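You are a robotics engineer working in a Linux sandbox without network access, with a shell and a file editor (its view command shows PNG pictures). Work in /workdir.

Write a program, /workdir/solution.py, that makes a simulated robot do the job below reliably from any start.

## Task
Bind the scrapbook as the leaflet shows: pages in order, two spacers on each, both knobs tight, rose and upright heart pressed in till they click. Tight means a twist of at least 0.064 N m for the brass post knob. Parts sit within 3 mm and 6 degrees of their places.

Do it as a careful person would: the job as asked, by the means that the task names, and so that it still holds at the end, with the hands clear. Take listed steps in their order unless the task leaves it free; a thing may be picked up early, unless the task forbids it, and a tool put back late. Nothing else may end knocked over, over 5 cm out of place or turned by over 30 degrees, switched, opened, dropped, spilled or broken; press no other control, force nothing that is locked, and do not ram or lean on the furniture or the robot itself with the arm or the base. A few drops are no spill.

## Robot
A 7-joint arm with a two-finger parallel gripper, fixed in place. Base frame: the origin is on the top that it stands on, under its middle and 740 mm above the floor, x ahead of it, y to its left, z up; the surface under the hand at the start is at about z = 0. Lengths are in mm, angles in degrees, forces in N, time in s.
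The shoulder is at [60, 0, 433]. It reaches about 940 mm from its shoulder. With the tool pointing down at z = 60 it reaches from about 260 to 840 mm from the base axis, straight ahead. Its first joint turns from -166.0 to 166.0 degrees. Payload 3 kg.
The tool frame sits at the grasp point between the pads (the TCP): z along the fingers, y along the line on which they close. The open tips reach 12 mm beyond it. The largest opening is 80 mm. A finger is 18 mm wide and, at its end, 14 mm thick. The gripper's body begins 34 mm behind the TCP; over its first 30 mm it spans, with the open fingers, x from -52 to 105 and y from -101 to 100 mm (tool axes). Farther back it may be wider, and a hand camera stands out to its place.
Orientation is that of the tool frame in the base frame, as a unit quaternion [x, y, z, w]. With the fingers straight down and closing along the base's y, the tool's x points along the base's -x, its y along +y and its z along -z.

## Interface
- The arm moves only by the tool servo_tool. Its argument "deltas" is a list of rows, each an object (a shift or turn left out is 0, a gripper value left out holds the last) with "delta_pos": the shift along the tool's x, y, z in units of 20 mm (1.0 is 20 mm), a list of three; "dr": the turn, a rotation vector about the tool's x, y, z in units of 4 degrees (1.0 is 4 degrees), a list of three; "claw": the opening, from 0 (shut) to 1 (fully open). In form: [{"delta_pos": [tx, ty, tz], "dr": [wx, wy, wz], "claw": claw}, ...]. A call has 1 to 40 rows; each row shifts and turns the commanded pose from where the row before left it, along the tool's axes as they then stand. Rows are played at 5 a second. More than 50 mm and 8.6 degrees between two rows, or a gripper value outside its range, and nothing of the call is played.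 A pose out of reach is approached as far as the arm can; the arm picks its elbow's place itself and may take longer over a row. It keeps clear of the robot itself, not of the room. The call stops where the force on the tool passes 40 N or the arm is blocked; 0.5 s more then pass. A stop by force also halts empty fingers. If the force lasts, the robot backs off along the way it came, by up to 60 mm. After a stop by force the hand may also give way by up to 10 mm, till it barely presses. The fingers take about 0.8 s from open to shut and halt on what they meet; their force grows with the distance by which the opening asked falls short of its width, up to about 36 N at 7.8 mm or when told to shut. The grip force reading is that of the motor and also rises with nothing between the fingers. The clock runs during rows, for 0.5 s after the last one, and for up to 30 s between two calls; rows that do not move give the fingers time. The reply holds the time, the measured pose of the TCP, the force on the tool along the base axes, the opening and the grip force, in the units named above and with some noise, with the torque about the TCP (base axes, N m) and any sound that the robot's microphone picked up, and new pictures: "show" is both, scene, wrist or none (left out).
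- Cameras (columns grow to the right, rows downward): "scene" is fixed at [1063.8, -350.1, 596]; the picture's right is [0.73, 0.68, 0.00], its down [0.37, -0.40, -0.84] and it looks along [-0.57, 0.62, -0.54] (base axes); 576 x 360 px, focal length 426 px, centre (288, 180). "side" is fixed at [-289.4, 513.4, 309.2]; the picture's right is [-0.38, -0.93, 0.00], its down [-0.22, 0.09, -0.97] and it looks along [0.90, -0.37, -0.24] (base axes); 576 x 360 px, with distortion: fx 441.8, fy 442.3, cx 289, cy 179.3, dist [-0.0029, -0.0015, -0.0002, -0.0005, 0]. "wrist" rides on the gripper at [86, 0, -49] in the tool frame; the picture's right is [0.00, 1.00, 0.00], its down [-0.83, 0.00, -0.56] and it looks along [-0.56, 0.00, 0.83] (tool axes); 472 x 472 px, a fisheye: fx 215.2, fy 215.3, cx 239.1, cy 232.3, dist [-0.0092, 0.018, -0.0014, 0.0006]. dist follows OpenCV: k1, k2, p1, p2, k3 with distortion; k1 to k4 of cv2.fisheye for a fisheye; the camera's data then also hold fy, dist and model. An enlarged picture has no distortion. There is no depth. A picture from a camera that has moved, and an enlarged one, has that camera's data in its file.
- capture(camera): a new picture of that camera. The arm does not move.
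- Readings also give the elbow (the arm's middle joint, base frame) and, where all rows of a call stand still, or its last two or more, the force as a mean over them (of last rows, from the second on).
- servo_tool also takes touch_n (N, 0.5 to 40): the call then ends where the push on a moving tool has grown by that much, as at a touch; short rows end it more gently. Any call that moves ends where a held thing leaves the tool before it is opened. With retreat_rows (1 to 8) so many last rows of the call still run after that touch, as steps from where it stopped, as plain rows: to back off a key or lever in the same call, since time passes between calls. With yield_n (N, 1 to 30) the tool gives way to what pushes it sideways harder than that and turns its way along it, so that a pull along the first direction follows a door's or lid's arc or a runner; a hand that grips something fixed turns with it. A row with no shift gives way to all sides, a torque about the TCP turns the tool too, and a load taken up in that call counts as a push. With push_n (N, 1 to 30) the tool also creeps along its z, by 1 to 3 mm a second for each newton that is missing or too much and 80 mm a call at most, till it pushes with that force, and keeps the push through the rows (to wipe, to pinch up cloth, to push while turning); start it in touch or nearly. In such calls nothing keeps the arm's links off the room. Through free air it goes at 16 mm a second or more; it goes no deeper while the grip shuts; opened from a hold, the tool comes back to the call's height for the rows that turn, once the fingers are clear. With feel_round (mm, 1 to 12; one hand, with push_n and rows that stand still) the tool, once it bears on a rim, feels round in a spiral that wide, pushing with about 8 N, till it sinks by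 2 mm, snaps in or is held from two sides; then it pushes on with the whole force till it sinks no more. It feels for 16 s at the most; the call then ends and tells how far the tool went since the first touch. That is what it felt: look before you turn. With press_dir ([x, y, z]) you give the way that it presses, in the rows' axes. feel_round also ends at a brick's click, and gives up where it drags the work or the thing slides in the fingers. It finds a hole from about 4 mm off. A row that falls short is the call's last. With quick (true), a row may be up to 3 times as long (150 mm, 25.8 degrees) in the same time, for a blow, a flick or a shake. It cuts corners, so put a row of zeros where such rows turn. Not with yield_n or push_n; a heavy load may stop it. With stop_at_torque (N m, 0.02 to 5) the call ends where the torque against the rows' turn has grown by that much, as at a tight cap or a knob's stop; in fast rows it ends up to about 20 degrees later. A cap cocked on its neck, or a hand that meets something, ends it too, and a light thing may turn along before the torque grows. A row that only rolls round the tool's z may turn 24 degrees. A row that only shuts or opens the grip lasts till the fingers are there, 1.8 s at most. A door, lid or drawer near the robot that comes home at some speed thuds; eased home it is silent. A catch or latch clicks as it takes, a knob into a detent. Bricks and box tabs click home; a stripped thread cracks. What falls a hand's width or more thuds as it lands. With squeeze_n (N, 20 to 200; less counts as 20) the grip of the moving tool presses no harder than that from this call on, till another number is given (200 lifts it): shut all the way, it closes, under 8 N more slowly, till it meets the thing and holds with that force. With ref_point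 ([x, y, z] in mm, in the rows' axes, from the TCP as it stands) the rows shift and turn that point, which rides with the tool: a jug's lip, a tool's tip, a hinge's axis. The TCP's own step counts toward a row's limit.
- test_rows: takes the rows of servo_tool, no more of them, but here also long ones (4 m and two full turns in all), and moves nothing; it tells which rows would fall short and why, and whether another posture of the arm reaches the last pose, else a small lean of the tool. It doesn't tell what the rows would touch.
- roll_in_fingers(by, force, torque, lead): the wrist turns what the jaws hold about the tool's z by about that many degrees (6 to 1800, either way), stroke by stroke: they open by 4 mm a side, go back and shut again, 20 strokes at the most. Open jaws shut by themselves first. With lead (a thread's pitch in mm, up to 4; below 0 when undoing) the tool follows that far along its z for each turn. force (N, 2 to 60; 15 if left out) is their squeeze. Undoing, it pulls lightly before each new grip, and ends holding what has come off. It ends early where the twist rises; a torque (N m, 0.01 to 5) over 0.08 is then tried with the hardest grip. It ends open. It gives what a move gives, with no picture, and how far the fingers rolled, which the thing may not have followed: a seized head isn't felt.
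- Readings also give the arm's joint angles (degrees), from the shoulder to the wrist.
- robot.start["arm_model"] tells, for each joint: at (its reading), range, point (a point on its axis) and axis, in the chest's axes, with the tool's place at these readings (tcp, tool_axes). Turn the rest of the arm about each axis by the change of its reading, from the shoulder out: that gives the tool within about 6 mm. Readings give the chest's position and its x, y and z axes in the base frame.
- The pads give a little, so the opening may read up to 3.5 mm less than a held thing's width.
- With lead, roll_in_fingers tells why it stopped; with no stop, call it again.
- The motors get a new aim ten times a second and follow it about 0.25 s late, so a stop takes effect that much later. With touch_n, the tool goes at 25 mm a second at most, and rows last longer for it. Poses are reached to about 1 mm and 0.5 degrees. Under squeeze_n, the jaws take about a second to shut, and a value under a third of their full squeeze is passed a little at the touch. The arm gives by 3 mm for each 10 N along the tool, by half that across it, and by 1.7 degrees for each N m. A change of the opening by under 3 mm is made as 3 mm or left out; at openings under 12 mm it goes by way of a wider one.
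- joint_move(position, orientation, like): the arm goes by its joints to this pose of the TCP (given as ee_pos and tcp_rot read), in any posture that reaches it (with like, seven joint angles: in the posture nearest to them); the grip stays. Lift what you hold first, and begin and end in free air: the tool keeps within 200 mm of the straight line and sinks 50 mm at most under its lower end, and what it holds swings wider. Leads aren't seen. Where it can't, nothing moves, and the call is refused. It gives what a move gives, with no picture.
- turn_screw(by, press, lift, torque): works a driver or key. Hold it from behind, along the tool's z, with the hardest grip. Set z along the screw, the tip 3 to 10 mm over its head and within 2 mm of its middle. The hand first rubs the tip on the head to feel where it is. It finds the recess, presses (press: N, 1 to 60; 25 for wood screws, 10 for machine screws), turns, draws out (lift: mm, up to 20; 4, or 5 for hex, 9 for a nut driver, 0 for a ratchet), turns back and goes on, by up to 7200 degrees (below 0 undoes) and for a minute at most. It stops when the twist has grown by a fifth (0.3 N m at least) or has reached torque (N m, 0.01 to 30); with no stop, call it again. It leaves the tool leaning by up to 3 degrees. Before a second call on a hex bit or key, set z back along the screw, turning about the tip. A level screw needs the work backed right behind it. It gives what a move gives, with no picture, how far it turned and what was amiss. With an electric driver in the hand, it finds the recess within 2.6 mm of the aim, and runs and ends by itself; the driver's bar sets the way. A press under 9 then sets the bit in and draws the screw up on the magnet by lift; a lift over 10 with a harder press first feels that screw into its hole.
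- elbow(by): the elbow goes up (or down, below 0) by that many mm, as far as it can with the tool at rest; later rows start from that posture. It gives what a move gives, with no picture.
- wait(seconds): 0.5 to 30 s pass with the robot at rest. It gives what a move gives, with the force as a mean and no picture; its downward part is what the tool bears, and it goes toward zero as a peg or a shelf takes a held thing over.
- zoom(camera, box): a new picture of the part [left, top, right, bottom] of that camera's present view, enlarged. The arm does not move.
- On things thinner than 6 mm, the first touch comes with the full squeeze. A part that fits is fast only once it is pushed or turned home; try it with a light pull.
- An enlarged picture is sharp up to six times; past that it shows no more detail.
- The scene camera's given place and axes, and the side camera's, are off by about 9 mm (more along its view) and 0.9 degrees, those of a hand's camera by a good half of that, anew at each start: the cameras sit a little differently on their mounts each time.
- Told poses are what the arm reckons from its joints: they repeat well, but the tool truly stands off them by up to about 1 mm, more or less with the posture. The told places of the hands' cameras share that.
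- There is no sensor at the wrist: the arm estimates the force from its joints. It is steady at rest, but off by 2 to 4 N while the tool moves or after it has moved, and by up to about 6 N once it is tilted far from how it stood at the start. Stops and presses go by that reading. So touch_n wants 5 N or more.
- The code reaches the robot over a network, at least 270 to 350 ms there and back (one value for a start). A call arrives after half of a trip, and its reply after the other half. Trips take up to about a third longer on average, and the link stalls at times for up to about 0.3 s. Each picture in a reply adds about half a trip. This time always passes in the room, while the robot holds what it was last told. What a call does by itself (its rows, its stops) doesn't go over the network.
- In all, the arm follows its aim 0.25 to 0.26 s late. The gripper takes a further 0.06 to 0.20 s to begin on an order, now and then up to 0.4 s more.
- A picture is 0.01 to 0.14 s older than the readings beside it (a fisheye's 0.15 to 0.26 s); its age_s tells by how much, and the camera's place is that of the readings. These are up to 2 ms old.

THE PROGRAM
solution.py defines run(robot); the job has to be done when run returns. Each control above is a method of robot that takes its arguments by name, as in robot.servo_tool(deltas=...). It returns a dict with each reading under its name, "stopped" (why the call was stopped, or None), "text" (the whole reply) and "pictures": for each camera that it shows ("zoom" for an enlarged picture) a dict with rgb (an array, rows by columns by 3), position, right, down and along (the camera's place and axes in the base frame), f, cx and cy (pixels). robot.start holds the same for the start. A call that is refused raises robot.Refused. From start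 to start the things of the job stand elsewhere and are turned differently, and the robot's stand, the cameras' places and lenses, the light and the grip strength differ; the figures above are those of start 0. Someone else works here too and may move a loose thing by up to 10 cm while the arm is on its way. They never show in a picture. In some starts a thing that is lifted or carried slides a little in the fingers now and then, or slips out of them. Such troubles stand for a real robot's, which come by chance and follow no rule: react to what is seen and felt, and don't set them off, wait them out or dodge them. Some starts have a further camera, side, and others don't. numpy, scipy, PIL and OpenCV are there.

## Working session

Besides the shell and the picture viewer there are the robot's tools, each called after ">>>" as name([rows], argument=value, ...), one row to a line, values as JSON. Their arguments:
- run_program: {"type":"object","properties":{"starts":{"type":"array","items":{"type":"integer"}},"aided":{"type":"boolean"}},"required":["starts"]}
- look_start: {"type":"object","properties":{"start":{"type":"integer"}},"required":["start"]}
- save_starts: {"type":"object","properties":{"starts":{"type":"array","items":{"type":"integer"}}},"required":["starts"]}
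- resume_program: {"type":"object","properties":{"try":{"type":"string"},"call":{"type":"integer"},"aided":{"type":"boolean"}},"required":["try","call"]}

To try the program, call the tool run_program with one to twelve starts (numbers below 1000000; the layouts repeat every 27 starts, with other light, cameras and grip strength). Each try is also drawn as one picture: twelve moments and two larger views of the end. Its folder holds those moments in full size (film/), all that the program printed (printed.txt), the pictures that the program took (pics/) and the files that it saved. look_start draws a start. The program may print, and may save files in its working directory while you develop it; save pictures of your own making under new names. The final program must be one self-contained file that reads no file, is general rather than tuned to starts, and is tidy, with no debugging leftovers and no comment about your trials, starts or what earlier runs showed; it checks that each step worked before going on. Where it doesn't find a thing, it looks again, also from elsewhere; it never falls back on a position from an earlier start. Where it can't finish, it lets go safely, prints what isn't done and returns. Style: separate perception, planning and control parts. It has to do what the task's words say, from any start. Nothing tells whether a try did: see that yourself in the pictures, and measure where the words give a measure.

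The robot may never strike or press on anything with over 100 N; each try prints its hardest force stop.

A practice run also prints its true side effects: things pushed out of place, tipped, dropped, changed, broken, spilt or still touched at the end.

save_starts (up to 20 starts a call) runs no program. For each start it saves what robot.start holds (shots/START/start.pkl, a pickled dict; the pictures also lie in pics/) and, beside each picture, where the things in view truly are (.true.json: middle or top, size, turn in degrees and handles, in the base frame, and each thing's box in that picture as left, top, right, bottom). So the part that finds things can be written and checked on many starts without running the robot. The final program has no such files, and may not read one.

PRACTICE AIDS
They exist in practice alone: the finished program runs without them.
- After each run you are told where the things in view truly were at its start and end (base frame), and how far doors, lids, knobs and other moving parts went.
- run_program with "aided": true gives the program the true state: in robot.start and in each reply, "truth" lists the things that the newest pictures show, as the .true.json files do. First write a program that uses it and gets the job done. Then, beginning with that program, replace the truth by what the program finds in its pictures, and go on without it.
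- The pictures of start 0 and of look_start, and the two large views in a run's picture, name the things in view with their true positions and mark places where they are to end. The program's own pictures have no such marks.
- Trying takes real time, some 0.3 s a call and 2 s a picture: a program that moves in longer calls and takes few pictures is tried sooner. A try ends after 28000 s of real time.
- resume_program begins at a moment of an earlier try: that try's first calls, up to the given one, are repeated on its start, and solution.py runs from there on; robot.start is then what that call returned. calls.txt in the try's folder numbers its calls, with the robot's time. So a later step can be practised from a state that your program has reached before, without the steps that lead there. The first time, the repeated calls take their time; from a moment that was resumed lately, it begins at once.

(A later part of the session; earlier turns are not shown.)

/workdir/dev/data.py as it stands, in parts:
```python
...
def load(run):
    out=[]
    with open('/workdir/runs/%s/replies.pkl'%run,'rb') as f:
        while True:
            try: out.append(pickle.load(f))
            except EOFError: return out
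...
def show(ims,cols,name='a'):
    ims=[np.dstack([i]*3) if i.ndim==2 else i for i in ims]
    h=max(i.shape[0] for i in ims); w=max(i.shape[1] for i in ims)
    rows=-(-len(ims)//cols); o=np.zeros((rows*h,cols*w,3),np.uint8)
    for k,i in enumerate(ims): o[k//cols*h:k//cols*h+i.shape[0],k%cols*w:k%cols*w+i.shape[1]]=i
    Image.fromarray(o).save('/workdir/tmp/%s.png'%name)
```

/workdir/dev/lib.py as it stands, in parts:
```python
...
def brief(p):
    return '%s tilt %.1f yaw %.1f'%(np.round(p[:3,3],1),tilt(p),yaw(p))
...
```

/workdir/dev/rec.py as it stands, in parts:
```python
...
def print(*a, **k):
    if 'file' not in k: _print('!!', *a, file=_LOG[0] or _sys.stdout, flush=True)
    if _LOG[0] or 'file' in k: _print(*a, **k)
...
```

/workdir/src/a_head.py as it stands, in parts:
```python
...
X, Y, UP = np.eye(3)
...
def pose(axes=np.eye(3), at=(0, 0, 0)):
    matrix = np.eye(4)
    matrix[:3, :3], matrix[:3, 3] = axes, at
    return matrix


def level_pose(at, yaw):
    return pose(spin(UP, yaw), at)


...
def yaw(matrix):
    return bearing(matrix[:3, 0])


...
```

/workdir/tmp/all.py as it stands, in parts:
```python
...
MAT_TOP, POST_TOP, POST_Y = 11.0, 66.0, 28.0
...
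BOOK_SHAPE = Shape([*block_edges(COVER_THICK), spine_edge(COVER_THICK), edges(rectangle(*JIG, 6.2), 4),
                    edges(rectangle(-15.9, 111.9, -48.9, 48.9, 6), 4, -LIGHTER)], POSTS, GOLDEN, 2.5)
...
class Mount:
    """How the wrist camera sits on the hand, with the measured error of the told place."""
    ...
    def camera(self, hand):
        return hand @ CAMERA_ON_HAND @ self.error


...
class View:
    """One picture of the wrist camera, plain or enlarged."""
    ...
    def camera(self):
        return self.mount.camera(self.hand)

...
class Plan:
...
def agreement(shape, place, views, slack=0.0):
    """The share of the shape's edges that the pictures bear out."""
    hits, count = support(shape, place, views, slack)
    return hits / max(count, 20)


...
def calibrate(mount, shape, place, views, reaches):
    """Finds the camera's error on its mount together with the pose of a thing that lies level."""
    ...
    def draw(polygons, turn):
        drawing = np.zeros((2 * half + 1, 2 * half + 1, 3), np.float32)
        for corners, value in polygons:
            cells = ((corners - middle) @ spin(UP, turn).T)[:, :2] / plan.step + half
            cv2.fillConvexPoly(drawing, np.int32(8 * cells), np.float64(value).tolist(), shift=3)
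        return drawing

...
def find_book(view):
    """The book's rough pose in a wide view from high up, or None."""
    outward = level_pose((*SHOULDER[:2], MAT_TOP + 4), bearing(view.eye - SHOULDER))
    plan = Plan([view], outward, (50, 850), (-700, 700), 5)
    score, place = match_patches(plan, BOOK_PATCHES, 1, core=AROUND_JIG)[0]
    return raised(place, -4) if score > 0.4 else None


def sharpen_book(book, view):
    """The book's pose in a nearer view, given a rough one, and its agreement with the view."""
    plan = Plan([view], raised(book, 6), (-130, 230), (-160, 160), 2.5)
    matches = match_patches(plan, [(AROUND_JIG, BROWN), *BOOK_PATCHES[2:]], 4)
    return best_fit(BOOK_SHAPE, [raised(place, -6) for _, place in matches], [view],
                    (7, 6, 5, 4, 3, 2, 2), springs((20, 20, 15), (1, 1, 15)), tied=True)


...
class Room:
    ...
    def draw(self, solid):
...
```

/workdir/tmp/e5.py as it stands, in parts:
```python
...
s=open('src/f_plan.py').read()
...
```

>>> run_program(starts=[324,353,384,413,443,472,501,530,559,589,617,645])

```text
start 324: the program ran to its end; ended at 1178 s after 658 calls; force stops 0; side effects: none; picture: runs/033_start324/film.png
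truly, at the start (base frame, mm): pink album page middle [184.0, 375.0, 16.0], turned 109.0 degrees; pearl spacer middle [546.0, 82.0, 4.0], turned -26.0 degrees; pearl spacer middle [342.0, 73.0, 4.0], turned 50.0 degrees; green album page middle [786.0, 102.0, 15.0], turned 143.0 degrees; pearl spacer middle [370.0, 258.0, 15.0], turned -76.0 degrees; pearl spacer middle [323.0, 210.0, 15.0], turned -156.0 degrees; yellow album page middle [222.0, 204.0, 16.0], turned 79.0 degrees; pearl spacer middle [559.0, 198.0, 15.0], turned 175.0 degrees; pearl spacer middle [558.0, 361.0, 15.0], turned -22.0 degrees; blue album page middle [737.0, 320.0, 16.0], turned -115.0 degrees; pearl spacer middle [277.0, 306.0, 15.0], turned -29.0 degrees; pearl spacer middle [350.0, 298.0, 15.0], turned 125.0 degrees; front cover middle [470.0, 321.0, 17.0], turned 0.0 degrees; brass post knob middle [582.0, 154.0, 19.0], turned 63.0 degrees; brass post knob middle [598.0, 210.0, 19.0], turned 0.0 degrees; red paper rose middle [578.0, 263.0, 23.0], turned -24.0 degrees
truly, at the end (base frame, mm): pink album page middle [477.0, 194.0, 28.0], turned 0.0 degrees; pearl spacer middle [423.0, 166.0, 50.0], turned -9.0 degrees; pearl spacer middle [423.0, 222.0, 61.0], turned 64.0 degrees; green album page middle [477.0, 194.0, 39.0], turned 0.0 degrees; pearl spacer middle [423.0, 166.0, 61.0], turned -90.0 degrees; pearl spacer middle [423.0, 166.0, 29.0], turned -171.0 degrees; yellow album page middle [477.0, 194.0, 49.0], turned 0.0 degrees; pearl spacer middle [423.0, 166.0, 40.0], turned -177.0 degrees; pearl spacer middle [423.0, 222.0, 29.0], turned 39.0 degrees; blue album page middle [477.0, 194.0, 60.0], turned 0.0 degrees; pearl spacer middle [423.0, 222.0, 40.0], turned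 -55.0 degrees; pearl spacer middle [423.0, 222.0, 50.0], turned 107.0 degrees; front cover middle [471.0, 195.0, 71.0], turned 0.0 degrees; brass post knob middle [423.0, 166.0, 77.0], turned 76.0 degrees; brass post knob middle [423.0, 222.0, 77.0], turned 1.0 degrees; red paper rose middle [484.0, 183.0, 81.0], turned -13.0 degrees
The scrapbook is bound.

start 353: the program ran to its end; ended at 1236 s after 682 calls; force stops 0; side effects: none; picture: runs/033_start353/film.png
truly, at the start (base frame, mm): pink album page middle [845.0, 308.0, 16.0], turned -124.0 degrees; pearl spacer middle [407.0, 190.0, 8.0], turned 167.0 degrees; pearl spacer middle [451.0, 272.0, 4.0], turned 46.0 degrees; green album page middle [319.0, 21.0, 16.0], turned -21.0 degrees; pearl spacer middle [638.0, 256.0, 15.0], turned -135.0 degrees; pearl spacer middle [605.0, 223.0, 15.0], turned -135.0 degrees; yellow album page middle [685.0, 356.0, 16.0], turned -135.0 degrees; pearl spacer middle [673.0, 220.0, 15.0], turned -135.0 degrees; pearl spacer middle [733.0, 213.0, 15.0], turned 160.0 degrees; blue album page middle [389.0, -193.0, 16.0], turned 75.0 degrees; pearl spacer middle [696.0, 161.0, 15.0], turned -85.0 degrees; pearl spacer middle [750.0, 151.0, 15.0], turned -29.0 degrees; front cover middle [602.0, 77.0, 17.0], turned -135.0 degrees; brass post knob middle [398.0, 118.0, 19.0], turned -92.0 degrees; brass post knob middle [433.0, 65.0, 19.0], turned -135.0 degrees; red paper rose middle [479.0, 18.0, 28.0], turned -135.0 degrees
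truly, at the end (base frame, mm): pink album page middle [509.0, 161.0, 28.0], turned -135.0 degrees; pearl spacer middle [528.0, 219.0, 61.0], turned 121.0 degrees; pearl spacer middle [567.0, 180.0, 40.0], turned 32.0 degrees; green album page middle [509.0, 161.0, 39.0], turned -135.0 degrees; pearl spacer middle [527.0, 219.0, 50.0], turned -139.0 degrees; pearl spacer middle [567.0, 180.0, 50.0], turned -141.0 degrees; yellow album page middle [509.0, 162.0, 49.0], turned -135.0 degrees; pearl spacer middle [528.0, 219.0, 40.0], turned -125.0 degrees; pearl spacer middle [528.0, 219.0, 29.0], turned 162.0 degrees; blue album page middle [509.0, 161.0, 60.0], turned -135.0 degrees; pearl spacer middle [567.0, 180.0, 61.0], turned -75.0 degrees; pearl spacer middle [566.0, 179.0, 29.0], turned -25.0 degrees; front cover middle [513.0, 166.0, 71.0], turned -135.0 degrees; brass post knob middle [527.0, 219.0, 77.0], turned 126.0 degrees; brass post knob middle [567.0, 180.0, 77.0], turned -123.0 degrees; red paper rose middle [496.0, 166.0, 81.0], turned -120.0 degrees
The scrapbook is bound.

start 384: the program ran to its end; ended at 1276 s after 712 calls; force stops 0; side effects: none; picture: runs/033_start384/film.png
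truly, at the start (base frame, mm): pink album page middle [-5.0, 339.0, 16.0], turned 55.0 degrees; pearl spacer middle [264.0, 281.0, 15.0], turned 99.0 degrees; pearl spacer middle [341.0, 312.0, 4.0], turned 126.0 degrees; green album page middle [531.0, 494.0, 12.0], turned 36.0 degrees; pearl spacer middle [132.0, 453.0, 15.0], turned -44.0 degrees; pearl spacer middle [76.0, 440.0, 15.0], turned 174.0 degrees; yellow album page middle [163.0, 281.0, 16.0], turned 45.0 degrees; pearl spacer middle [193.0, 415.0, 15.0], turned 80.0 degrees; pearl spacer middle [84.0, 306.0, 15.0], turned 139.0 degrees; blue album page middle [445.0, 698.0, 16.0], turned 18.0 degrees; pearl spacer middle [158.0, 373.0, 15.0], turned 81.0 degrees; pearl spacer middle [173.0, 484.0, 15.0], turned 45.0 degrees; front cover middle [247.0, 559.0, 17.0], turned 45.0 degrees; brass post knob middle [446.0, 542.0, 19.0], turned -22.0 degrees; brass post knob middle [403.0, 583.0, 19.0], turned -9.0 degrees; red paper rose middle [370.0, 618.0, 28.0], turned 45.0 degrees
truly, at the end (base frame, mm): pink album page middle [340.0, 474.0, 28.0], turned 45.0 degrees; pearl spacer middle [322.0, 417.0, 29.0], turned 107.0 degrees; pearl spacer middle [322.0, 416.0, 61.0], turned 143.0 degrees; green album page middle [340.0, 475.0, 39.0], turned 45.0 degrees; pearl spacer middle [322.0, 417.0, 50.0], turned -69.0 degrees; pearl spacer middle [282.0, 457.0, 29.0], turned 168.0 degrees; yellow album page middle [340.0, 475.0, 49.0], turned 45.0 degrees; pearl spacer middle [282.0, 456.0, 50.0], turned 63.0 degrees; pearl spacer middle [282.0, 456.0, 40.0], turned 104.0 degrees; blue album page middle [341.0, 474.0, 60.0], turned 44.0 degrees; pearl spacer middle [322.0, 417.0, 40.0], turned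 64.0 degrees; pearl spacer middle [282.0, 456.0, 61.0], turned 25.0 degrees; front cover middle [336.0, 469.0, 71.0], turned 44.0 degrees; brass post knob middle [282.0, 456.0, 77.0], turned -49.0 degrees; brass post knob middle [321.0, 416.0, 77.0], turned -12.0 degrees; red paper rose middle [354.0, 469.0, 81.0], turned -17.0 degrees
The scrapbook is bound.

start 413: the program ran to its end; ended at 1372 s after 767 calls; force stops 0; side effects: none; picture: runs/033_start413/film.png
truly, at the start (base frame, mm): pink album page middle [838.0, 255.0, 16.0], turned -72.0 degrees; pearl spacer middle [541.0, 436.0, 4.0], turned -141.0 degrees; pearl spacer middle [379.0, 192.0, 4.0], turned -70.0 degrees; green album page middle [258.0, -45.0, 16.0], turned 93.0 degrees; pearl spacer middle [630.0, 241.0, 15.0], turned 63.0 degrees; pearl spacer middle [605.0, 223.0, 15.0], turned -135.0 degrees; yellow album page middle [685.0, 356.0, 16.0], turned -135.0 degrees; pearl spacer middle [622.0, 178.0, 15.0], turned -49.0 degrees; pearl spacer middle [709.0, 197.0, 15.0], turned -167.0 degrees; blue album page middle [366.0, -183.0, 14.0], turned -49.0 degrees; pearl spacer middle [730.0, 124.0, 15.0], turned -123.0 degrees; pearl spacer middle [741.0, 213.0, 15.0], turned 15.0 degrees; front cover middle [602.0, 77.0, 17.0], turned -135.0 degrees; brass post knob middle [394.0, 104.0, 19.0], turned -135.0 degrees; brass post knob middle [441.0, 95.0, 19.0], turned -16.0 degrees; red paper rose middle [479.0, 18.0, 28.0], turned -135.0 degrees
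truly, at the end (base frame, mm): pink album page middle [509.0, 162.0, 28.0], turned -135.0 degrees; pearl spacer middle [528.0, 220.0, 61.0], turned -159.0 degrees; pearl spacer middle [567.0, 180.0, 61.0], turned -84.0 degrees; green album page middle [509.0, 162.0, 39.0], turned -135.0 degrees; pearl spacer middle [567.0, 180.0, 50.0], turned 56.0 degrees; pearl spacer middle [567.0, 181.0, 40.0], turned -134.0 degrees; yellow album page middle [508.0, 163.0, 49.0], turned -136.0 degrees; pearl spacer middle [528.0, 220.0, 50.0], turned -1.0 degrees; pearl spacer middle [527.0, 220.0, 29.0], turned -158.0 degrees; blue album page middle [509.0, 162.0, 60.0], turned -135.0 degrees; pearl spacer middle [567.0, 180.0, 29.0], turned -110.0 degrees; pearl spacer middle [528.0, 220.0, 40.0], turned 16.0 degrees; front cover middle [514.0, 166.0, 71.0], turned -135.0 degrees; brass post knob middle [527.0, 220.0, 77.0], turned -127.0 degrees; brass post knob middle [567.0, 180.0, 77.0], turned -2.0 degrees; red paper rose middle [497.0, 165.0, 81.0], turned -118.0 degrees
upper spacer on the yellow page: the fingers did not close on the spacer
The scrapbook is bound.

start 443: the program ran to its end; ended at 1551 s after 864 calls; force stops 2, the hardest at 40 N; side effects: none; picture: runs/033_start443/film.png
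truly, at the start (base frame, mm): pink album page middle [149.0, 326.0, 16.0], turned 165.0 degrees; pearl spacer middle [456.0, 55.0, 4.0], turned -65.0 degrees; pearl spacer middle [375.0, 74.0, 4.0], turned 67.0 degrees; green album page middle [774.0, 115.0, 16.0], turned 117.0 degrees; pearl spacer middle [297.0, 356.0, 15.0], turned -22.0 degrees; pearl spacer middle [372.0, 281.0, 15.0], turned -145.0 degrees; yellow album page middle [214.0, 183.0, 16.0], turned 0.0 degrees; pearl spacer middle [343.0, 371.0, 15.0], turned -180.0 degrees; pearl spacer middle [251.0, 366.0, 15.0], turned -112.0 degrees; blue album page middle [811.0, 360.0, 16.0], turned 65.0 degrees; pearl spacer middle [367.0, 326.0, 15.0], turned -138.0 degrees; pearl spacer middle [562.0, 390.0, 7.0], turned 170.0 degrees; front cover middle [470.0, 321.0, 17.0], turned 0.0 degrees; brass post knob middle [576.0, 165.0, 19.0], turned -175.0 degrees; brass post knob middle [696.0, 300.0, 19.0], turned -171.0 degrees; red paper rose middle [599.0, 275.0, 28.0], turned 0.0 degrees
truly, at the end (base frame, mm): pink album page middle [477.0, 196.0, 28.0], turned 1.0 degrees; pearl spacer middle [423.0, 167.0, 61.0], turned -40.0 degrees; pearl spacer middle [423.0, 167.0, 50.0], turned 68.0 degrees; green album page middle [477.0, 195.0, 39.0], turned 0.0 degrees; pearl spacer middle [423.0, 223.0, 29.0], turned -54.0 degrees; pearl spacer middle [422.0, 167.0, 40.0], turned -160.0 degrees; yellow album page middle [477.0, 195.0, 49.0], turned 0.0 degrees; pearl spacer middle [423.0, 167.0, 29.0], turned 157.0 degrees; pearl spacer middle [423.0, 223.0, 61.0], turned -171.0 degrees; blue album page middle [477.0, 195.0, 60.0], turned 0.0 degrees; pearl spacer middle [423.0, 224.0, 40.0],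 turned -151.0 degrees; pearl spacer middle [423.0, 223.0, 50.0], turned -67.0 degrees; front cover middle [471.0, 196.0, 71.0], turned 0.0 degrees; brass post knob middle [422.0, 223.0, 77.0], turned -164.0 degrees; brass post knob middle [422.0, 167.0, 77.0], turned -148.0 degrees; red paper rose middle [483.0, 185.0, 81.0], turned 2.0 degrees
front cover: a front cover is not where it was
The scrapbook is bound.

start 472: the program ran to its end; ended at 1621 s after 852 calls; force stops 2, the hardest at 40 N; side effects: none; picture: runs/033_start472/film.png
truly, at the start (base frame, mm): pink album page middle [155.0, 396.0, 16.0], turned 42.0 degrees; pearl spacer middle [421.0, 169.0, 15.0], turned 105.0 degrees; pearl spacer middle [519.0, 123.0, 4.0], turned 84.0 degrees; green album page middle [788.0, 152.0, 15.0], turned 157.0 degrees; pearl spacer middle [306.0, 315.0, 15.0], turned 13.0 degrees; pearl spacer middle [340.0, 422.0, 15.0], turned -108.0 degrees; yellow album page middle [214.0, 233.0, 16.0], turned 0.0 degrees; pearl spacer middle [372.0, 423.0, 15.0], turned 0.0 degrees; pearl spacer middle [442.0, 323.0, 15.0], turned -100.0 degrees; blue album page middle [747.0, 397.0, 16.0], turned 175.0 degrees; pearl spacer middle [363.0, 291.0, 15.0], turned -104.0 degrees; pearl spacer middle [324.0, 272.0, 15.0], turned 60.0 degrees; front cover middle [472.0, 395.0, 17.0], turned 0.0 degrees; brass post knob middle [726.0, 317.0, 19.0], turned 135.0 degrees; brass post knob middle [598.0, 260.0, 19.0], turned 0.0 degrees; red paper rose middle [599.0, 325.0, 28.0], turned 0.0 degrees
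truly, at the end (base frame, mm): pink album page middle [476.0, 245.0, 28.0], turned 0.0 degrees; pearl spacer middle [422.0, 216.0, 29.0], turned 119.0 degrees; pearl spacer middle [422.0, 217.0, 61.0], turned 109.0 degrees; green album page middle [476.0, 245.0, 39.0], turned 0.0 degrees; pearl spacer middle [422.0, 273.0, 50.0], turned -5.0 degrees; pearl spacer middle [422.0, 273.0, 61.0], turned -117.0 degrees; yellow album page middle [476.0, 245.0, 49.0], turned 0.0 degrees; pearl spacer middle [422.0, 272.0, 29.0], turned -6.0 degrees; pearl spacer middle [422.0, 217.0, 50.0], turned -116.0 degrees; blue album page middle [476.0, 245.0, 60.0], turned 1.0 degrees; pearl spacer middle [422.0, 216.0, 40.0], turned -111.0 degrees; pearl spacer middle [422.0, 273.0, 40.0], turned 55.0 degrees; front cover middle [470.0, 245.0, 71.0], turned 0.0 degrees; brass post knob middle [422.0, 217.0, 77.0], turned 135.0 degrees; brass post knob middle [422.0, 273.0, 77.0], turned 17.0 degrees; red paper rose middle [483.0, 233.0, 81.0], turned 3.0 degrees
front cover: the fingers did not close on the front cover
upper knob: the knob was not lifted
The scrapbook is bound.

start 501: the program ran to its end; ended at 1424 s after 765 calls; force stops 0; side effects: none; picture: runs/033_start501/film.png
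truly, at the start (base frame, mm): pink album page middle [776.0, 265.0, 16.0], turned -135.0 degrees; pearl spacer middle [533.0, 368.0, 4.0], turned 69.0 degrees; pearl spacer middle [411.0, 227.0, 4.0], turned 112.0 degrees; green album page middle [285.0, -56.0, 16.0], turned -146.0 degrees; pearl spacer middle [650.0, 264.0, 15.0], turned 179.0 degrees; pearl spacer middle [605.0, 223.0, 15.0], turned -135.0 degrees; yellow album page middle [685.0, 356.0, 16.0], turned -135.0 degrees; pearl spacer middle [762.0, 157.0, 15.0], turned -35.0 degrees; pearl spacer middle [436.0, 110.0, 15.0], turned 24.0 degrees; blue album page middle [372.0, -181.0, 16.0], turned 47.0 degrees; pearl spacer middle [626.0, 289.0, 15.0], turned 44.0 degrees; pearl spacer middle [676.0, 153.0, 15.0], turned -135.0 degrees; front cover middle [604.0, 40.0, 17.0], turned -133.0 degrees; brass post knob middle [394.0, 104.0, 19.0], turned -135.0 degrees; brass post knob middle [433.0, 65.0, 19.0], turned -135.0 degrees; red paper rose middle [486.0, 47.0, 23.0], turned 134.0 degrees
truly, at the end (base frame, mm): pink album page middle [510.0, 162.0, 28.0], turned -134.0 degrees; green album page middle [509.0, 162.0, 39.0], turned -135.0 degrees; yellow album page middle [509.0, 162.0, 49.0], turned -134.0 degrees; blue album page middle [510.0, 161.0, 60.0], turned -134.0 degrees; front cover middle [513.0, 167.0, 71.0], turned -135.0 degrees; brass post knob middle [567.0, 180.0, 77.0], turned -137.0 degrees; brass post knob middle [527.0, 220.0, 77.0], turned -122.0 degrees; red paper rose middle [496.0, 167.0, 81.0], turned 152.0 degrees; heart charm middle [519.0, 144.0, 77.0], turned -135.0 degrees; back cover middle [513.0, 166.0, 45.0], turned -135.0 degrees; brown project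 board middle [548.0, 131.0, 12.0], turned -135.0 degrees; scrapbook leaflet middle [735.0, -56.0, 133.0], turned -135.0 degrees
lower spacer on the blue page: stopped in row 7: the held thing left the tool; the commanded pose is now the measured one
The scrapbook is bound.

start 530: the program ran to its end; ended at 1389 s after 767 calls; force stops 1, the hardest at 40 N; side effects: none; picture: runs/033_start530/film.png
truly, at the start (base frame, mm): pink album page middle [214.0, 311.0, 16.0], turned 0.0 degrees; pearl spacer middle [490.0, 82.0, 4.0], turned 48.0 degrees; pearl spacer middle [442.0, 60.0, 4.0], turned 96.0 degrees; green album page middle [782.0, 132.0, 16.0], turned 5.0 degrees; pearl spacer middle [379.0, 210.0, 15.0], turned 106.0 degrees; pearl spacer middle [392.0, 391.0, 7.0], turned 159.0 degrees; yellow album page middle [214.0, 183.0, 16.0], turned 0.0 degrees; pearl spacer middle [318.0, 270.0, 15.0], turned 0.0 degrees; pearl spacer middle [363.0, 315.0, 15.0], turned 39.0 degrees; blue album page middle [814.0, 343.0, 16.0], turned 112.0 degrees; pearl spacer middle [151.0, 390.0, 4.0], turned -178.0 degrees; pearl spacer middle [341.0, 378.0, 15.0], turned -47.0 degrees; front cover middle [470.0, 321.0, 17.0], turned 0.0 degrees; brass post knob middle [582.0, 125.0, 19.0], turned 40.0 degrees; brass post knob middle [598.0, 210.0, 19.0], turned 0.0 degrees; red paper rose middle [608.0, 264.0, 24.0], turned 176.0 degrees
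truly, at the end (base frame, mm): pink album page middle [477.0, 195.0, 28.0], turned -1.0 degrees; pearl spacer middle [423.0, 168.0, 50.0], turned 59.0 degrees; pearl spacer middle [423.0, 223.0, 61.0], turned 113.0 degrees; green album page middle [476.0, 194.0, 39.0], turned -1.0 degrees; pearl spacer middle [422.0, 167.0, 29.0], turned 103.0 degrees; pearl spacer middle [422.0, 167.0, 61.0], turned 161.0 degrees; yellow album page middle [477.0, 194.0, 49.0], turned 0.0 degrees; pearl spacer middle [423.0, 167.0, 40.0], turned -25.0 degrees; pearl spacer middle [423.0, 223.0, 50.0], turned 20.0 degrees; blue album page middle [477.0, 195.0, 60.0], turned 0.0 degrees; pearl spacer middle [423.0, 223.0, 29.0], turned -78.0 degrees; front cover middle [470.0, 194.0, 71.0], turned -1.0 degrees; brass post knob middle [422.0, 167.0, 77.0], turned 48.0 degrees; brass post knob middle [423.0, 223.0, 77.0], turned 0.0 degrees; red paper rose middle [482.0, 182.0, 81.0], turned 151.0 degrees; heart charm middle [483.0, 214.0, 77.0], turned -2.0 degrees
The scrapbook is bound.

start 559: the program ran to its end; ended at 225 s after 130 calls; force stops 0; side effects: none; picture: runs/033_start559/film.png
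truly, at the start (base frame, mm): pink album page middle [244.0, 338.0, 16.0], turned 179.0 degrees; pearl spacer middle [623.0, 123.0, 4.0], turned 61.0 degrees; pearl spacer middle [476.0, 130.0, 4.0], turned 29.0 degrees; green album page middle [796.0, 150.0, 15.0], turned 44.0 degrees; pearl spacer middle [452.0, 324.0, 15.0], turned 163.0 degrees; pearl spacer middle [354.0, 259.0, 15.0], turned -130.0 degrees; yellow album page middle [264.0, 233.0, 16.0], turned 0.0 degrees; pearl spacer middle [360.0, 303.0, 15.0], turned -10.0 degrees; pearl spacer middle [454.0, 363.0, 15.0], turned 7.0 degrees; blue album page middle [806.0, 359.0, 16.0], turned 89.0 degrees; pearl spacer middle [223.0, 421.0, 15.0], turned 29.0 degrees; pearl spacer middle [451.0, 426.0, 15.0], turned -46.0 degrees; front cover middle [549.0, 359.0, 17.0], turned -177.0 degrees; brass post knob middle [642.0, 184.0, 19.0], turned -157.0 degrees; brass post knob middle [623.0, 238.0, 19.0], turned 85.0 degrees; red paper rose middle [649.0, 325.0, 28.0], turned 0.0 degrees
truly, at the end (base frame, mm): pink album page middle [244.0, 338.0, 16.0], turned 179.0 degrees; pearl spacer middle [623.0, 123.0, 4.0], turned 61.0 degrees; pearl spacer middle [476.0, 130.0, 4.0], turned 29.0 degrees; green album page middle [796.0, 150.0, 15.0], turned 44.0 degrees; pearl spacer middle [452.0, 324.0, 15.0], turned 163.0 degrees; pearl spacer middle [354.0, 259.0, 15.0], turned -130.0 degrees; yellow album page middle [264.0, 233.0, 16.0], turned 0.0 degrees; pearl spacer middle [360.0, 303.0, 15.0], turned -10.0 degrees; pearl spacer middle [454.0, 363.0, 15.0], turned 7.0 degrees; blue album page middle [806.0, 359.0, 16.0], turned 89.0 degrees; pearl spacer middle [223.0, 421.0, 15.0], turned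 29.0 degrees; pearl spacer middle [451.0, 426.0, 15.0], turned -46.0 degrees; front cover middle [549.0, 359.0, 17.0], turned -177.0 degrees; brass post knob middle [642.0, 184.0, 19.0], turned -157.0 degrees; brass post knob middle [623.0, 238.0, 19.0], turned 85.0 degrees; red paper rose middle [649.0, 325.0, 28.0], turned 0.0 degrees
Stopped: the book was not found. Not done: pink page, upper spacer on the pink page, lower spacer on the pink page, green page, upper spacer on the green page, lower spacer on the green page, yellow page, upper spacer on the yellow page, lower spacer on the yellow page, blue page, upper spacer on the blue page, lower spacer on the blue page, front cover, upper knob, lower knob, heart, rose.

start 589: the program ran to its end; ended at 1356 s after 762 calls; force stops 0; side effects: none; picture: runs/033_start589/film.png
truly, at the start (base frame, mm): pink album page middle [311.0, -214.0, 16.0], turned -90.0 degrees; pearl spacer middle [53.0, -358.0, 4.0], turned 70.0 degrees; pearl spacer middle [122.0, -536.0, 15.0], turned -113.0 degrees; green album page middle [174.0, -811.0, 16.0], turned -158.0 degrees; pearl spacer middle [311.0, -557.0, 15.0], turned 43.0 degrees; pearl spacer middle [334.0, -376.0, 15.0], turned -49.0 degrees; yellow album page middle [183.0, -214.0, 16.0], turned -90.0 degrees; pearl spacer middle [389.0, -368.0, 7.0], turned -91.0 degrees; pearl spacer middle [237.0, -381.0, 15.0], turned 89.0 degrees; blue album page middle [333.0, -735.0, 16.0], turned 70.0 degrees; pearl spacer middle [342.0, -339.0, 15.0], turned 122.0 degrees; pearl spacer middle [379.0, -263.0, 15.0], turned -112.0 degrees; front cover middle [321.0, -470.0, 17.0], turned -90.0 degrees; brass post knob middle [155.0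, -598.0, 19.0], turned -90.0 degrees; brass post knob middle [193.0, -571.0, 19.0], turned 17.0 degrees; red paper rose middle [276.0, -598.0, 28.0], turned -90.0 degrees
truly, at the end (base frame, mm): pink album page middle [195.0, -476.0, 28.0], turned -91.0 degrees; pearl spacer middle [223.0, -423.0, 61.0], turned 89.0 degrees; pearl spacer middle [222.0, -422.0, 40.0], turned -100.0 degrees; green album page middle [195.0, -476.0, 39.0], turned -90.0 degrees; pearl spacer middle [167.0, -422.0, 50.0], turned 41.0 degrees; pearl spacer middle [167.0, -422.0, 40.0], turned -67.0 degrees; yellow album page middle [195.0, -476.0, 49.0], turned -91.0 degrees; pearl spacer middle [167.0, -422.0, 61.0], turned -99.0 degrees; pearl spacer middle [222.0, -422.0, 50.0], turned 81.0 degrees; blue album page middle [195.0, -476.0, 60.0], turned -90.0 degrees; pearl spacer middle [167.0, -422.0, 29.0], turned 106.0 degrees; pearl spacer middle [223.0, -422.0, 29.0], turned 179.0 degrees; front cover middle [194.0, -470.0, 71.0], turned -91.0 degrees; brass post knob middle [167.0, -422.0, 77.0], turned -110.0 degrees; brass post knob middle [223.0, -422.0, 77.0], turned 2.0 degrees; red paper rose middle [182.0, -482.0, 81.0], turned -133.0 degrees
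The scrapbook is bound.

start 617: the program ran to its end; ended at 1493 s after 819 calls; force stops 0; side effects: none; picture: runs/033_start617/film.png
truly, at the start (base frame, mm): pink album page middle [218.0, 325.0, 16.0], turned 104.0 degrees; pearl spacer middle [374.0, 90.0, 15.0], turned 95.0 degrees; pearl spacer middle [410.0, 89.0, 15.0], turned -163.0 degrees; green album page middle [783.0, 85.0, 16.0], turned 68.0 degrees; pearl spacer middle [368.0, 170.0, 15.0], turned 0.0 degrees; pearl spacer middle [414.0, 170.0, 15.0], turned 0.0 degrees; yellow album page middle [264.0, 133.0, 16.0], turned 0.0 degrees; pearl spacer middle [364.0, 309.0, 15.0], turned 8.0 degrees; pearl spacer middle [322.0, 340.0, 4.0], turned -7.0 degrees; blue album page middle [765.0, 287.0, 16.0], turned -164.0 degrees; pearl spacer middle [417.0, 252.0, 15.0], turned -2.0 degrees; pearl spacer middle [423.0, 326.0, 15.0], turned -140.0 degrees; front cover middle [520.0, 271.0, 17.0], turned 0.0 degrees; brass post knob middle [648.0, 105.0, 19.0], turned 0.0 degrees; brass post knob middle [648.0, 160.0, 19.0], turned 0.0 degrees; red paper rose middle [649.0, 225.0, 28.0], turned 0.0 degrees
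truly, at the end (base frame, mm): pink album page middle [526.0, 146.0, 28.0], turned 0.0 degrees; pearl spacer middle [472.0, 174.0, 50.0], turned 111.0 degrees; pearl spacer middle [472.0, 174.0, 61.0], turned -159.0 degrees; green album page middle [526.0, 145.0, 39.0], turned 0.0 degrees; pearl spacer middle [473.0, 118.0, 40.0], turned -19.0 degrees; pearl spacer middle [473.0, 118.0, 50.0], turned -16.0 degrees; yellow album page middle [526.0, 147.0, 49.0], turned 1.0 degrees; pearl spacer middle [473.0, 174.0, 40.0], turned -22.0 degrees; blue album page middle [526.0, 147.0, 60.0], turned 1.0 degrees; pearl spacer middle [473.0, 118.0, 61.0], turned -17.0 degrees; pearl spacer middle [473.0, 118.0, 29.0], turned -175.0 degrees; front cover middle [521.0, 146.0, 71.0], turned 1.0 degrees; brass post knob middle [472.0, 173.0, 77.0], turned -21.0 degrees; brass post knob middle [472.0, 117.0, 77.0], turned -34.0 degrees; red paper rose middle [533.0, 135.0, 81.0], turned 2.0 degrees; heart charm middle [532.0, 167.0, 77.0], turned 1.0 degrees
heart: the robot refused a call (32 is not a number from 1 to 30)
heart: the heart is not seen in its place
The scrapbook is bound.

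start 645: the program ran to its end; ended at 77 s after 35 calls; force stops 0; side effects: none; picture: runs/033_start645/film.png
truly, at the start (base frame, mm): pink album page middle [264.0, 261.0, 16.0], turned 0.0 degrees; pearl spacer middle [523.0, 50.0, 4.0], turned 11.0 degrees; pearl spacer middle [378.0, 10.0, 4.0], turned -1.0 degrees; green album page middle [852.0, 86.0, 16.0], turned 147.0 degrees; pearl spacer middle [373.0, 295.0, 15.0], turned -167.0 degrees; pearl spacer middle [426.0, 204.0, 15.0], turned -178.0 degrees; yellow album page middle [264.0, 133.0, 16.0], turned 0.0 degrees; pearl spacer middle [368.0, 220.0, 15.0], turned 0.0 degrees; pearl spacer middle [424.0, 326.0, 15.0], turned -27.0 degrees; blue album page middle [834.0, 269.0, 16.0], turned 108.0 degrees; pearl spacer middle [269.0, 329.0, 15.0], turned 71.0 degrees; pearl spacer middle [381.0, 136.0, 15.0], turned 134.0 degrees; front cover middle [520.0, 271.0, 17.0], turned 0.0 degrees; brass post knob middle [722.0, 210.0, 19.0], turned -73.0 degrees; brass post knob middle [648.0, 160.0, 19.0], turned 0.0 degrees; red paper rose middle [629.0, 209.0, 23.0], turned 159.0 degrees
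truly, at the end (base frame, mm): pink album page middle [264.0, 261.0, 16.0], turned 0.0 degrees; pearl spacer middle [523.0, 50.0, 4.0], turned 11.0 degrees; pearl spacer middle [378.0, 10.0, 4.0], turned -1.0 degrees; green album page middle [852.0, 86.0, 16.0], turned 147.0 degrees; pearl spacer middle [373.0, 295.0, 15.0], turned -167.0 degrees; pearl spacer middle [426.0, 204.0, 15.0], turned -178.0 degrees; yellow album page middle [264.0, 133.0, 16.0], turned 0.0 degrees; pearl spacer middle [368.0, 220.0, 15.0], turned 0.0 degrees; pearl spacer middle [424.0, 326.0, 15.0], turned -27.0 degrees; blue album page middle [834.0, 269.0, 16.0], turned 108.0 degrees; pearl spacer middle [269.0, 329.0, 15.0], turned 71.0 degrees; pearl spacer middle [381.0, 136.0, 15.0], turned 134.0 degrees; front cover middle [520.0, 271.0, 17.0], turned 0.0 degrees; brass post knob middle [722.0, 210.0, 19.0], turned -73.0 degrees; brass post knob middle [648.0, 160.0, 19.0], turned 0.0 degrees; red paper rose middle [629.0, 209.0, 23.0], turned 159.0 degrees
Stopped: the book was not found. Not done: pink page, upper spacer on the pink page, lower spacer on the pink page, green page, upper spacer on the green page, lower spacer on the green page, yellow page, upper spacer on the yellow page, lower spacer on the yellow page, blue page, upper spacer on the blue page, lower spacer on the blue page, front cover, upper knob, lower knob, heart, rose.
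```

```bash
cd /workdir; ls runs/033_start645 runs/033_start645/pics; cut -c1-200 runs/033_start645/calls.txt | head -50; ls runs/033_start559/pics | tr '\n' ' '; cat dev/x8.py; cat dev/data.py
```

```text
runs/033_start645:
calls.txt
film
film.png
pics
printed.txt
solution.py

runs/033_start645/pics:
000_scene.json
000_scene.png
000_side.json
000_side.png
000_wrist.json
000_wrist.png
004_wrist.json
004_wrist.png
009_wrist.json
009_wrist.png
014_wrist.json
014_wrist.png
020_wrist.json
020_wrist.png
025_wrist.json
025_wrist.png
030_wrist.json
030_wrist.png
036_wrist.json
036_wrist.png
037_zoom.json
037_zoom.png
042_wrist.json
042_wrist.png
1 2.0 s servo_tool
2 2.3 s test_rows
3 4.3 s servo_tool
4 4.7 s capture
5 9.8 s servo_tool
6 10.1 s test_rows
7 12.7 s servo_tool
8 13.0 s capture
9 18.0 s servo_tool
10 18.4 s test_rows
11 22.4 s servo_tool
12 22.7 s capture
13 27.6 s servo_tool
14 28.1 s test_rows
15 32.8 s servo_tool
16 33.1 s capture
17 38.1 s servo_tool
18 38.4 s test_rows
19 41.9 s servo_tool
20 42.1 s capture
21 46.9 s servo_tool
22 47.2 s test_rows
23 49.7 s servo_tool
24 50.0 s capture
25 54.2 s servo_tool
26 54.5 s test_rows
27 59.9 s servo_tool
28 60.2 s capture
29 63.0 s zoom
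30 65.8 s servo_tool
31 66.1 s test_rows
32 69.6 s servo_tool
33 70.0 s capture
34 74.8 s servo_tool
35 76.4 s servo_tool
000_scene.json 000_scene.png 000_side.json 000_side.png 000_wrist.json 000_wrist.png 004_wrist.json 004_wrist.png 006_zoom.json 006_zoom.png 010_zoom.json 010_zoom.png 014_zoom.json 014_zoom.png 018_zoom.json 018_zoom.png 021_zoom.json 021_zoom.png 025_zoom.json 025_zoom.png 030_wrist.json 030_wrist.png 031_zoom.json 031_zoom.png 035_zoom.json 035_zoom.png 039_zoom.json 039_zoom.png 043_zoom.json 043_zoom.png 046_zoom.json 046_zoom.png 050_zoom.json 050_zoom.png 055_wrist.json 055_wrist.png 056_zoom.json 056_zoom.png 060_zoom.json 060_zoom.png 064_zoom.json 064_zoom.png 068_zoom.json 068_zoom.png 071_zoom.json 071_zoom.png 075_zoom.json 075_zoom.png 080_wrist.json 080_wrist.png 085_wrist.json 085_wrist.png 086_zoom.json 086_zoom.png 090_zoom.json 090_zoom.png 093_zoom.json 093_zoom.png 097_zoom.json 097_zoom.png 100_zoom.json 100_zoom.png 104_zoom.json 104_zoom.png 109_wrist.json 109_wrist.png 110_zoom.json 110_zoom.png 114_zoom.json 114_zoom.png 117_zoom.json 117_zoom.png 120_zoom.json 120_zoom.png 124_zoom.json 124_zoom.png 127_zoom.json 127_zoom.png 132_wrist.json 132_wrist.png 137_wrist.json 137_wrist.png 138_zoom.json 138_zoom.png 142_zoom.json 142_zoom.png 145_zoom.json 145_zoom.png 148_zoom.json 148_zoom.png 152_zoom.json 152_zoom.png 155_zoom.json 155_zoom.png def _run(robot):
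    w = Binder(robot)
    w.find_board()
    say('======== survey'); 
    w.survey()
    _snap(w, leaflet_steps()[0])
    print('book', _b(w.scene.book), 'calls', robot._n, [(t.kind.name[:3]) for t in w.scene.loose])
import pickle, numpy as np, cv2
from PIL import Image
np.set_printoptions(precision=2, suppress=True, linewidth=170)
def load(run):
    out=[]
    with open('/workdir/runs/%s/replies.pkl'%run,'rb') as f:
        while True:
            try: out.append(pickle.load(f))
            except EOFError: return out
def pics(run):
    return [(i+0,n,k,r,list(r['pictures'].values())[0] if n!='start' else r['pictures']['wrist']) for i,(n,k,r) in enumerate(load(run)) if isinstance(r,dict) and r.get('pictures')]
def show(ims,cols,name='a'):
    ims=[np.dstack([i]*3) if i.ndim==2 else i for i in ims]
    h=max(i.shape[0] for i in ims); w=max(i.shape[1] for i in ims)
    rows=-(-len(ims)//cols); o=np.zeros((rows*h,cols*w,3),np.uint8)
    for k,i in enumerate(ims): o[k//cols*h:k//cols*h+i.shape[0],k%cols*w:k%cols*w+i.shape[1]]=i
    Image.fromarray(o).save('/workdir/tmp/%s.png'%name)
```

```bash
cd /workdir; cat runs/033_start645/pics/004_wrist.json | head -c 900; echo; cat runs/033_start645/pics/037_zoom.json | head -c 900; cat > dev/u60.py <<'E'
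from lib import *
def pic(run,name):
    d=json.load(open('/workdir/runs/%s/pics/%s.json'%(run,name))); d['rgb']=np.array(Image.open('/workdir/runs/%s/pics/%s.png'%(run,name)).convert('RGB')); return d
def names(run): return [os.path.basename(f)[:-4] for f in sorted(glob.glob('/workdir/runs/%s/pics/*.png'%run))]
if __name__=='__main__':
    ims=[cv2.resize(pic('033_start645',n)['rgb'],(380,380)) for n in names('033_start645')[3:]][:8]
    ims+=[cv2.resize(pic('033_start559',n)['rgb'],(380,380)) for n in names('033_start559')[3:11]]
    show(ims,4)
E
cd dev; python u60.py
```

```text
{"position": [328.3, 25.5, 519.1], "right": [-0.0934, 0.9957, 0.0019], "down": [0.9395, 0.0875, 0.3312], "along": [0.3296, 0.0327, -0.9436], "f": 215.2, "cx": 239.1, "cy": 232.3, "fy": 215.3, "dist": [-0.0092, 0.018, -0.0014, 0.0006], "model": "fisheye", "age_s": 0.206}
{"position": [-109.2, -207.2, 519.1], "right": [0.7691, -0.639, -0.0046], "down": [-0.603, -0.7282, 0.3256], "along": [-0.2115, -0.2477, -0.9455], "f": 489.7, "cx": 578.6, "cy": 417.2, "age_s": 0.2}
```

View /workdir/tmp/a.png

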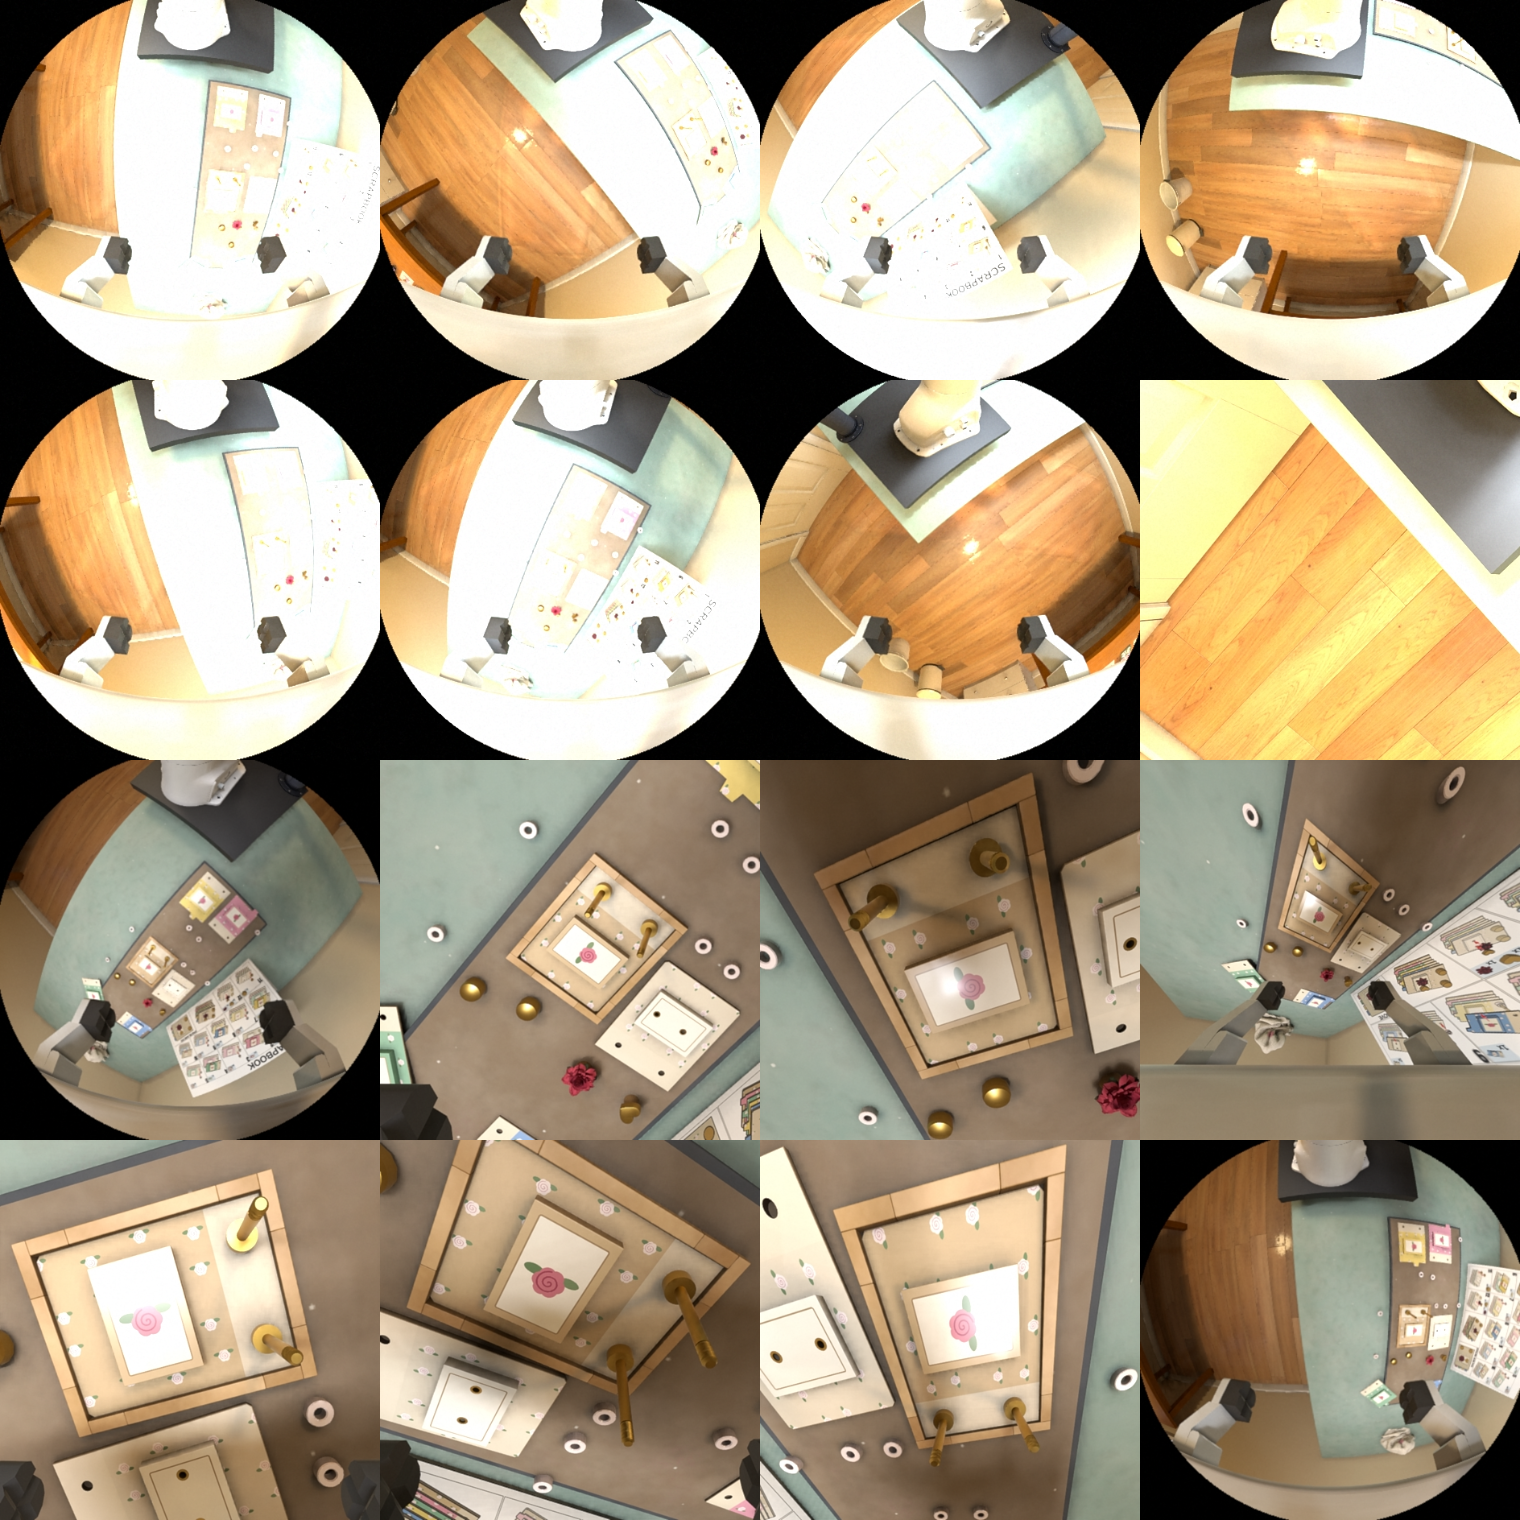

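```bash
cd /workdir; cat > dev/u61.py <<'E'
from u60 import *
run='033_start559'; N=names(run)
m=Mount(pic(run,'000_wrist'))
V=lambda n: View(pic(run,n),m,80)
book=find_book(V('004_wrist')); print(brief(book))
book,score=sharpen_book(book,V('006_zoom')); print(brief(book),score)
views=[]; ims=[]
for n in ('010_zoom','014_zoom','018_zoom','021_zoom','025_zoom'):
    views.append(V(n))
    if len(views)==1:
        book,s=sharpen_book(book,views[0]); print('near',brief(book),s)
        drop=MAT_TOP-book[2,3]
        book=level_pose(book[:3,3]+drop*UP,yaw(book))
        m.error=m.error@pose(at=drop*views[0].camera[2,:3])
    book=calibrate(m,BOOK_SHAPE,book,views,(7,5,4,3,2,1.5))
    print(n,brief(book),m.error[:3,3],Rotation.from_matrix(m.error[:3,:3]).as_rotvec(degrees=True),[round(agreement(BOOK_SHAPE,book,[v]),2) for v in views])
book=calibrate(m,BOOK_SHAPE,book,views,(1.5,1,1,.7,.7))
print([round(agreement(BOOK_SHAPE,book,[v]),2) for v in views])
ims=[cv2.resize(draw(v,BOOK_SHAPE,book,1),(472,472)) for v in views]
ims+=[pic('033_start645',n)['rgb'][:,:472] for n in ('000_wrist','000_scene','000_side')]
show(ims,4)
E
cd dev; python u61.py
```

```text
[475.8 229.3  11. ] tilt 0.0 yaw 6.3
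[466.8 236.8  24.4] tilt 0.1 yaw 0.2 0.8166022349578687
near [459.6 245.9  21.7] tilt 0.2 yaw 0.2 0.8809221349491108
010_zoom [459.2 245.6  11. ] tilt 0.0 yaw 0.2 [ 0.07 -6.02  8.86] [ 0.08 -0.12 -0.08] [0.88]
014_zoom [461.3 250.3  11. ] tilt 0.0 yaw 0.3 [ 4.35 -6.34  9.32] [-0.07  0.12 -0.01] [0.86, 0.51]
018_zoom [462.9 248.9  11. ] tilt 0.0 yaw 3.5 [ 2.82 -4.92 10.43] [-0.01  1.95 -2.75] [0.84, 0.51, 0.18]
021_zoom [463.5 248.7  10.9] tilt 0.0 yaw 4.2 [ 0.8  -3.45 11.49] [ 0.33  2.78 -2.93] [0.77, 0.5, 0.15, 0.13]
025_zoom [463.8 248.1  10.9] tilt 0.0 yaw 4.2 [-0.74 -3.75 11.59] [ 0.14  3.04 -2.81] [0.76, 0.51, 0.17, 0.15, 0.19]
[0.86, 0.5, 0.18, 0.1, 0.2]
```

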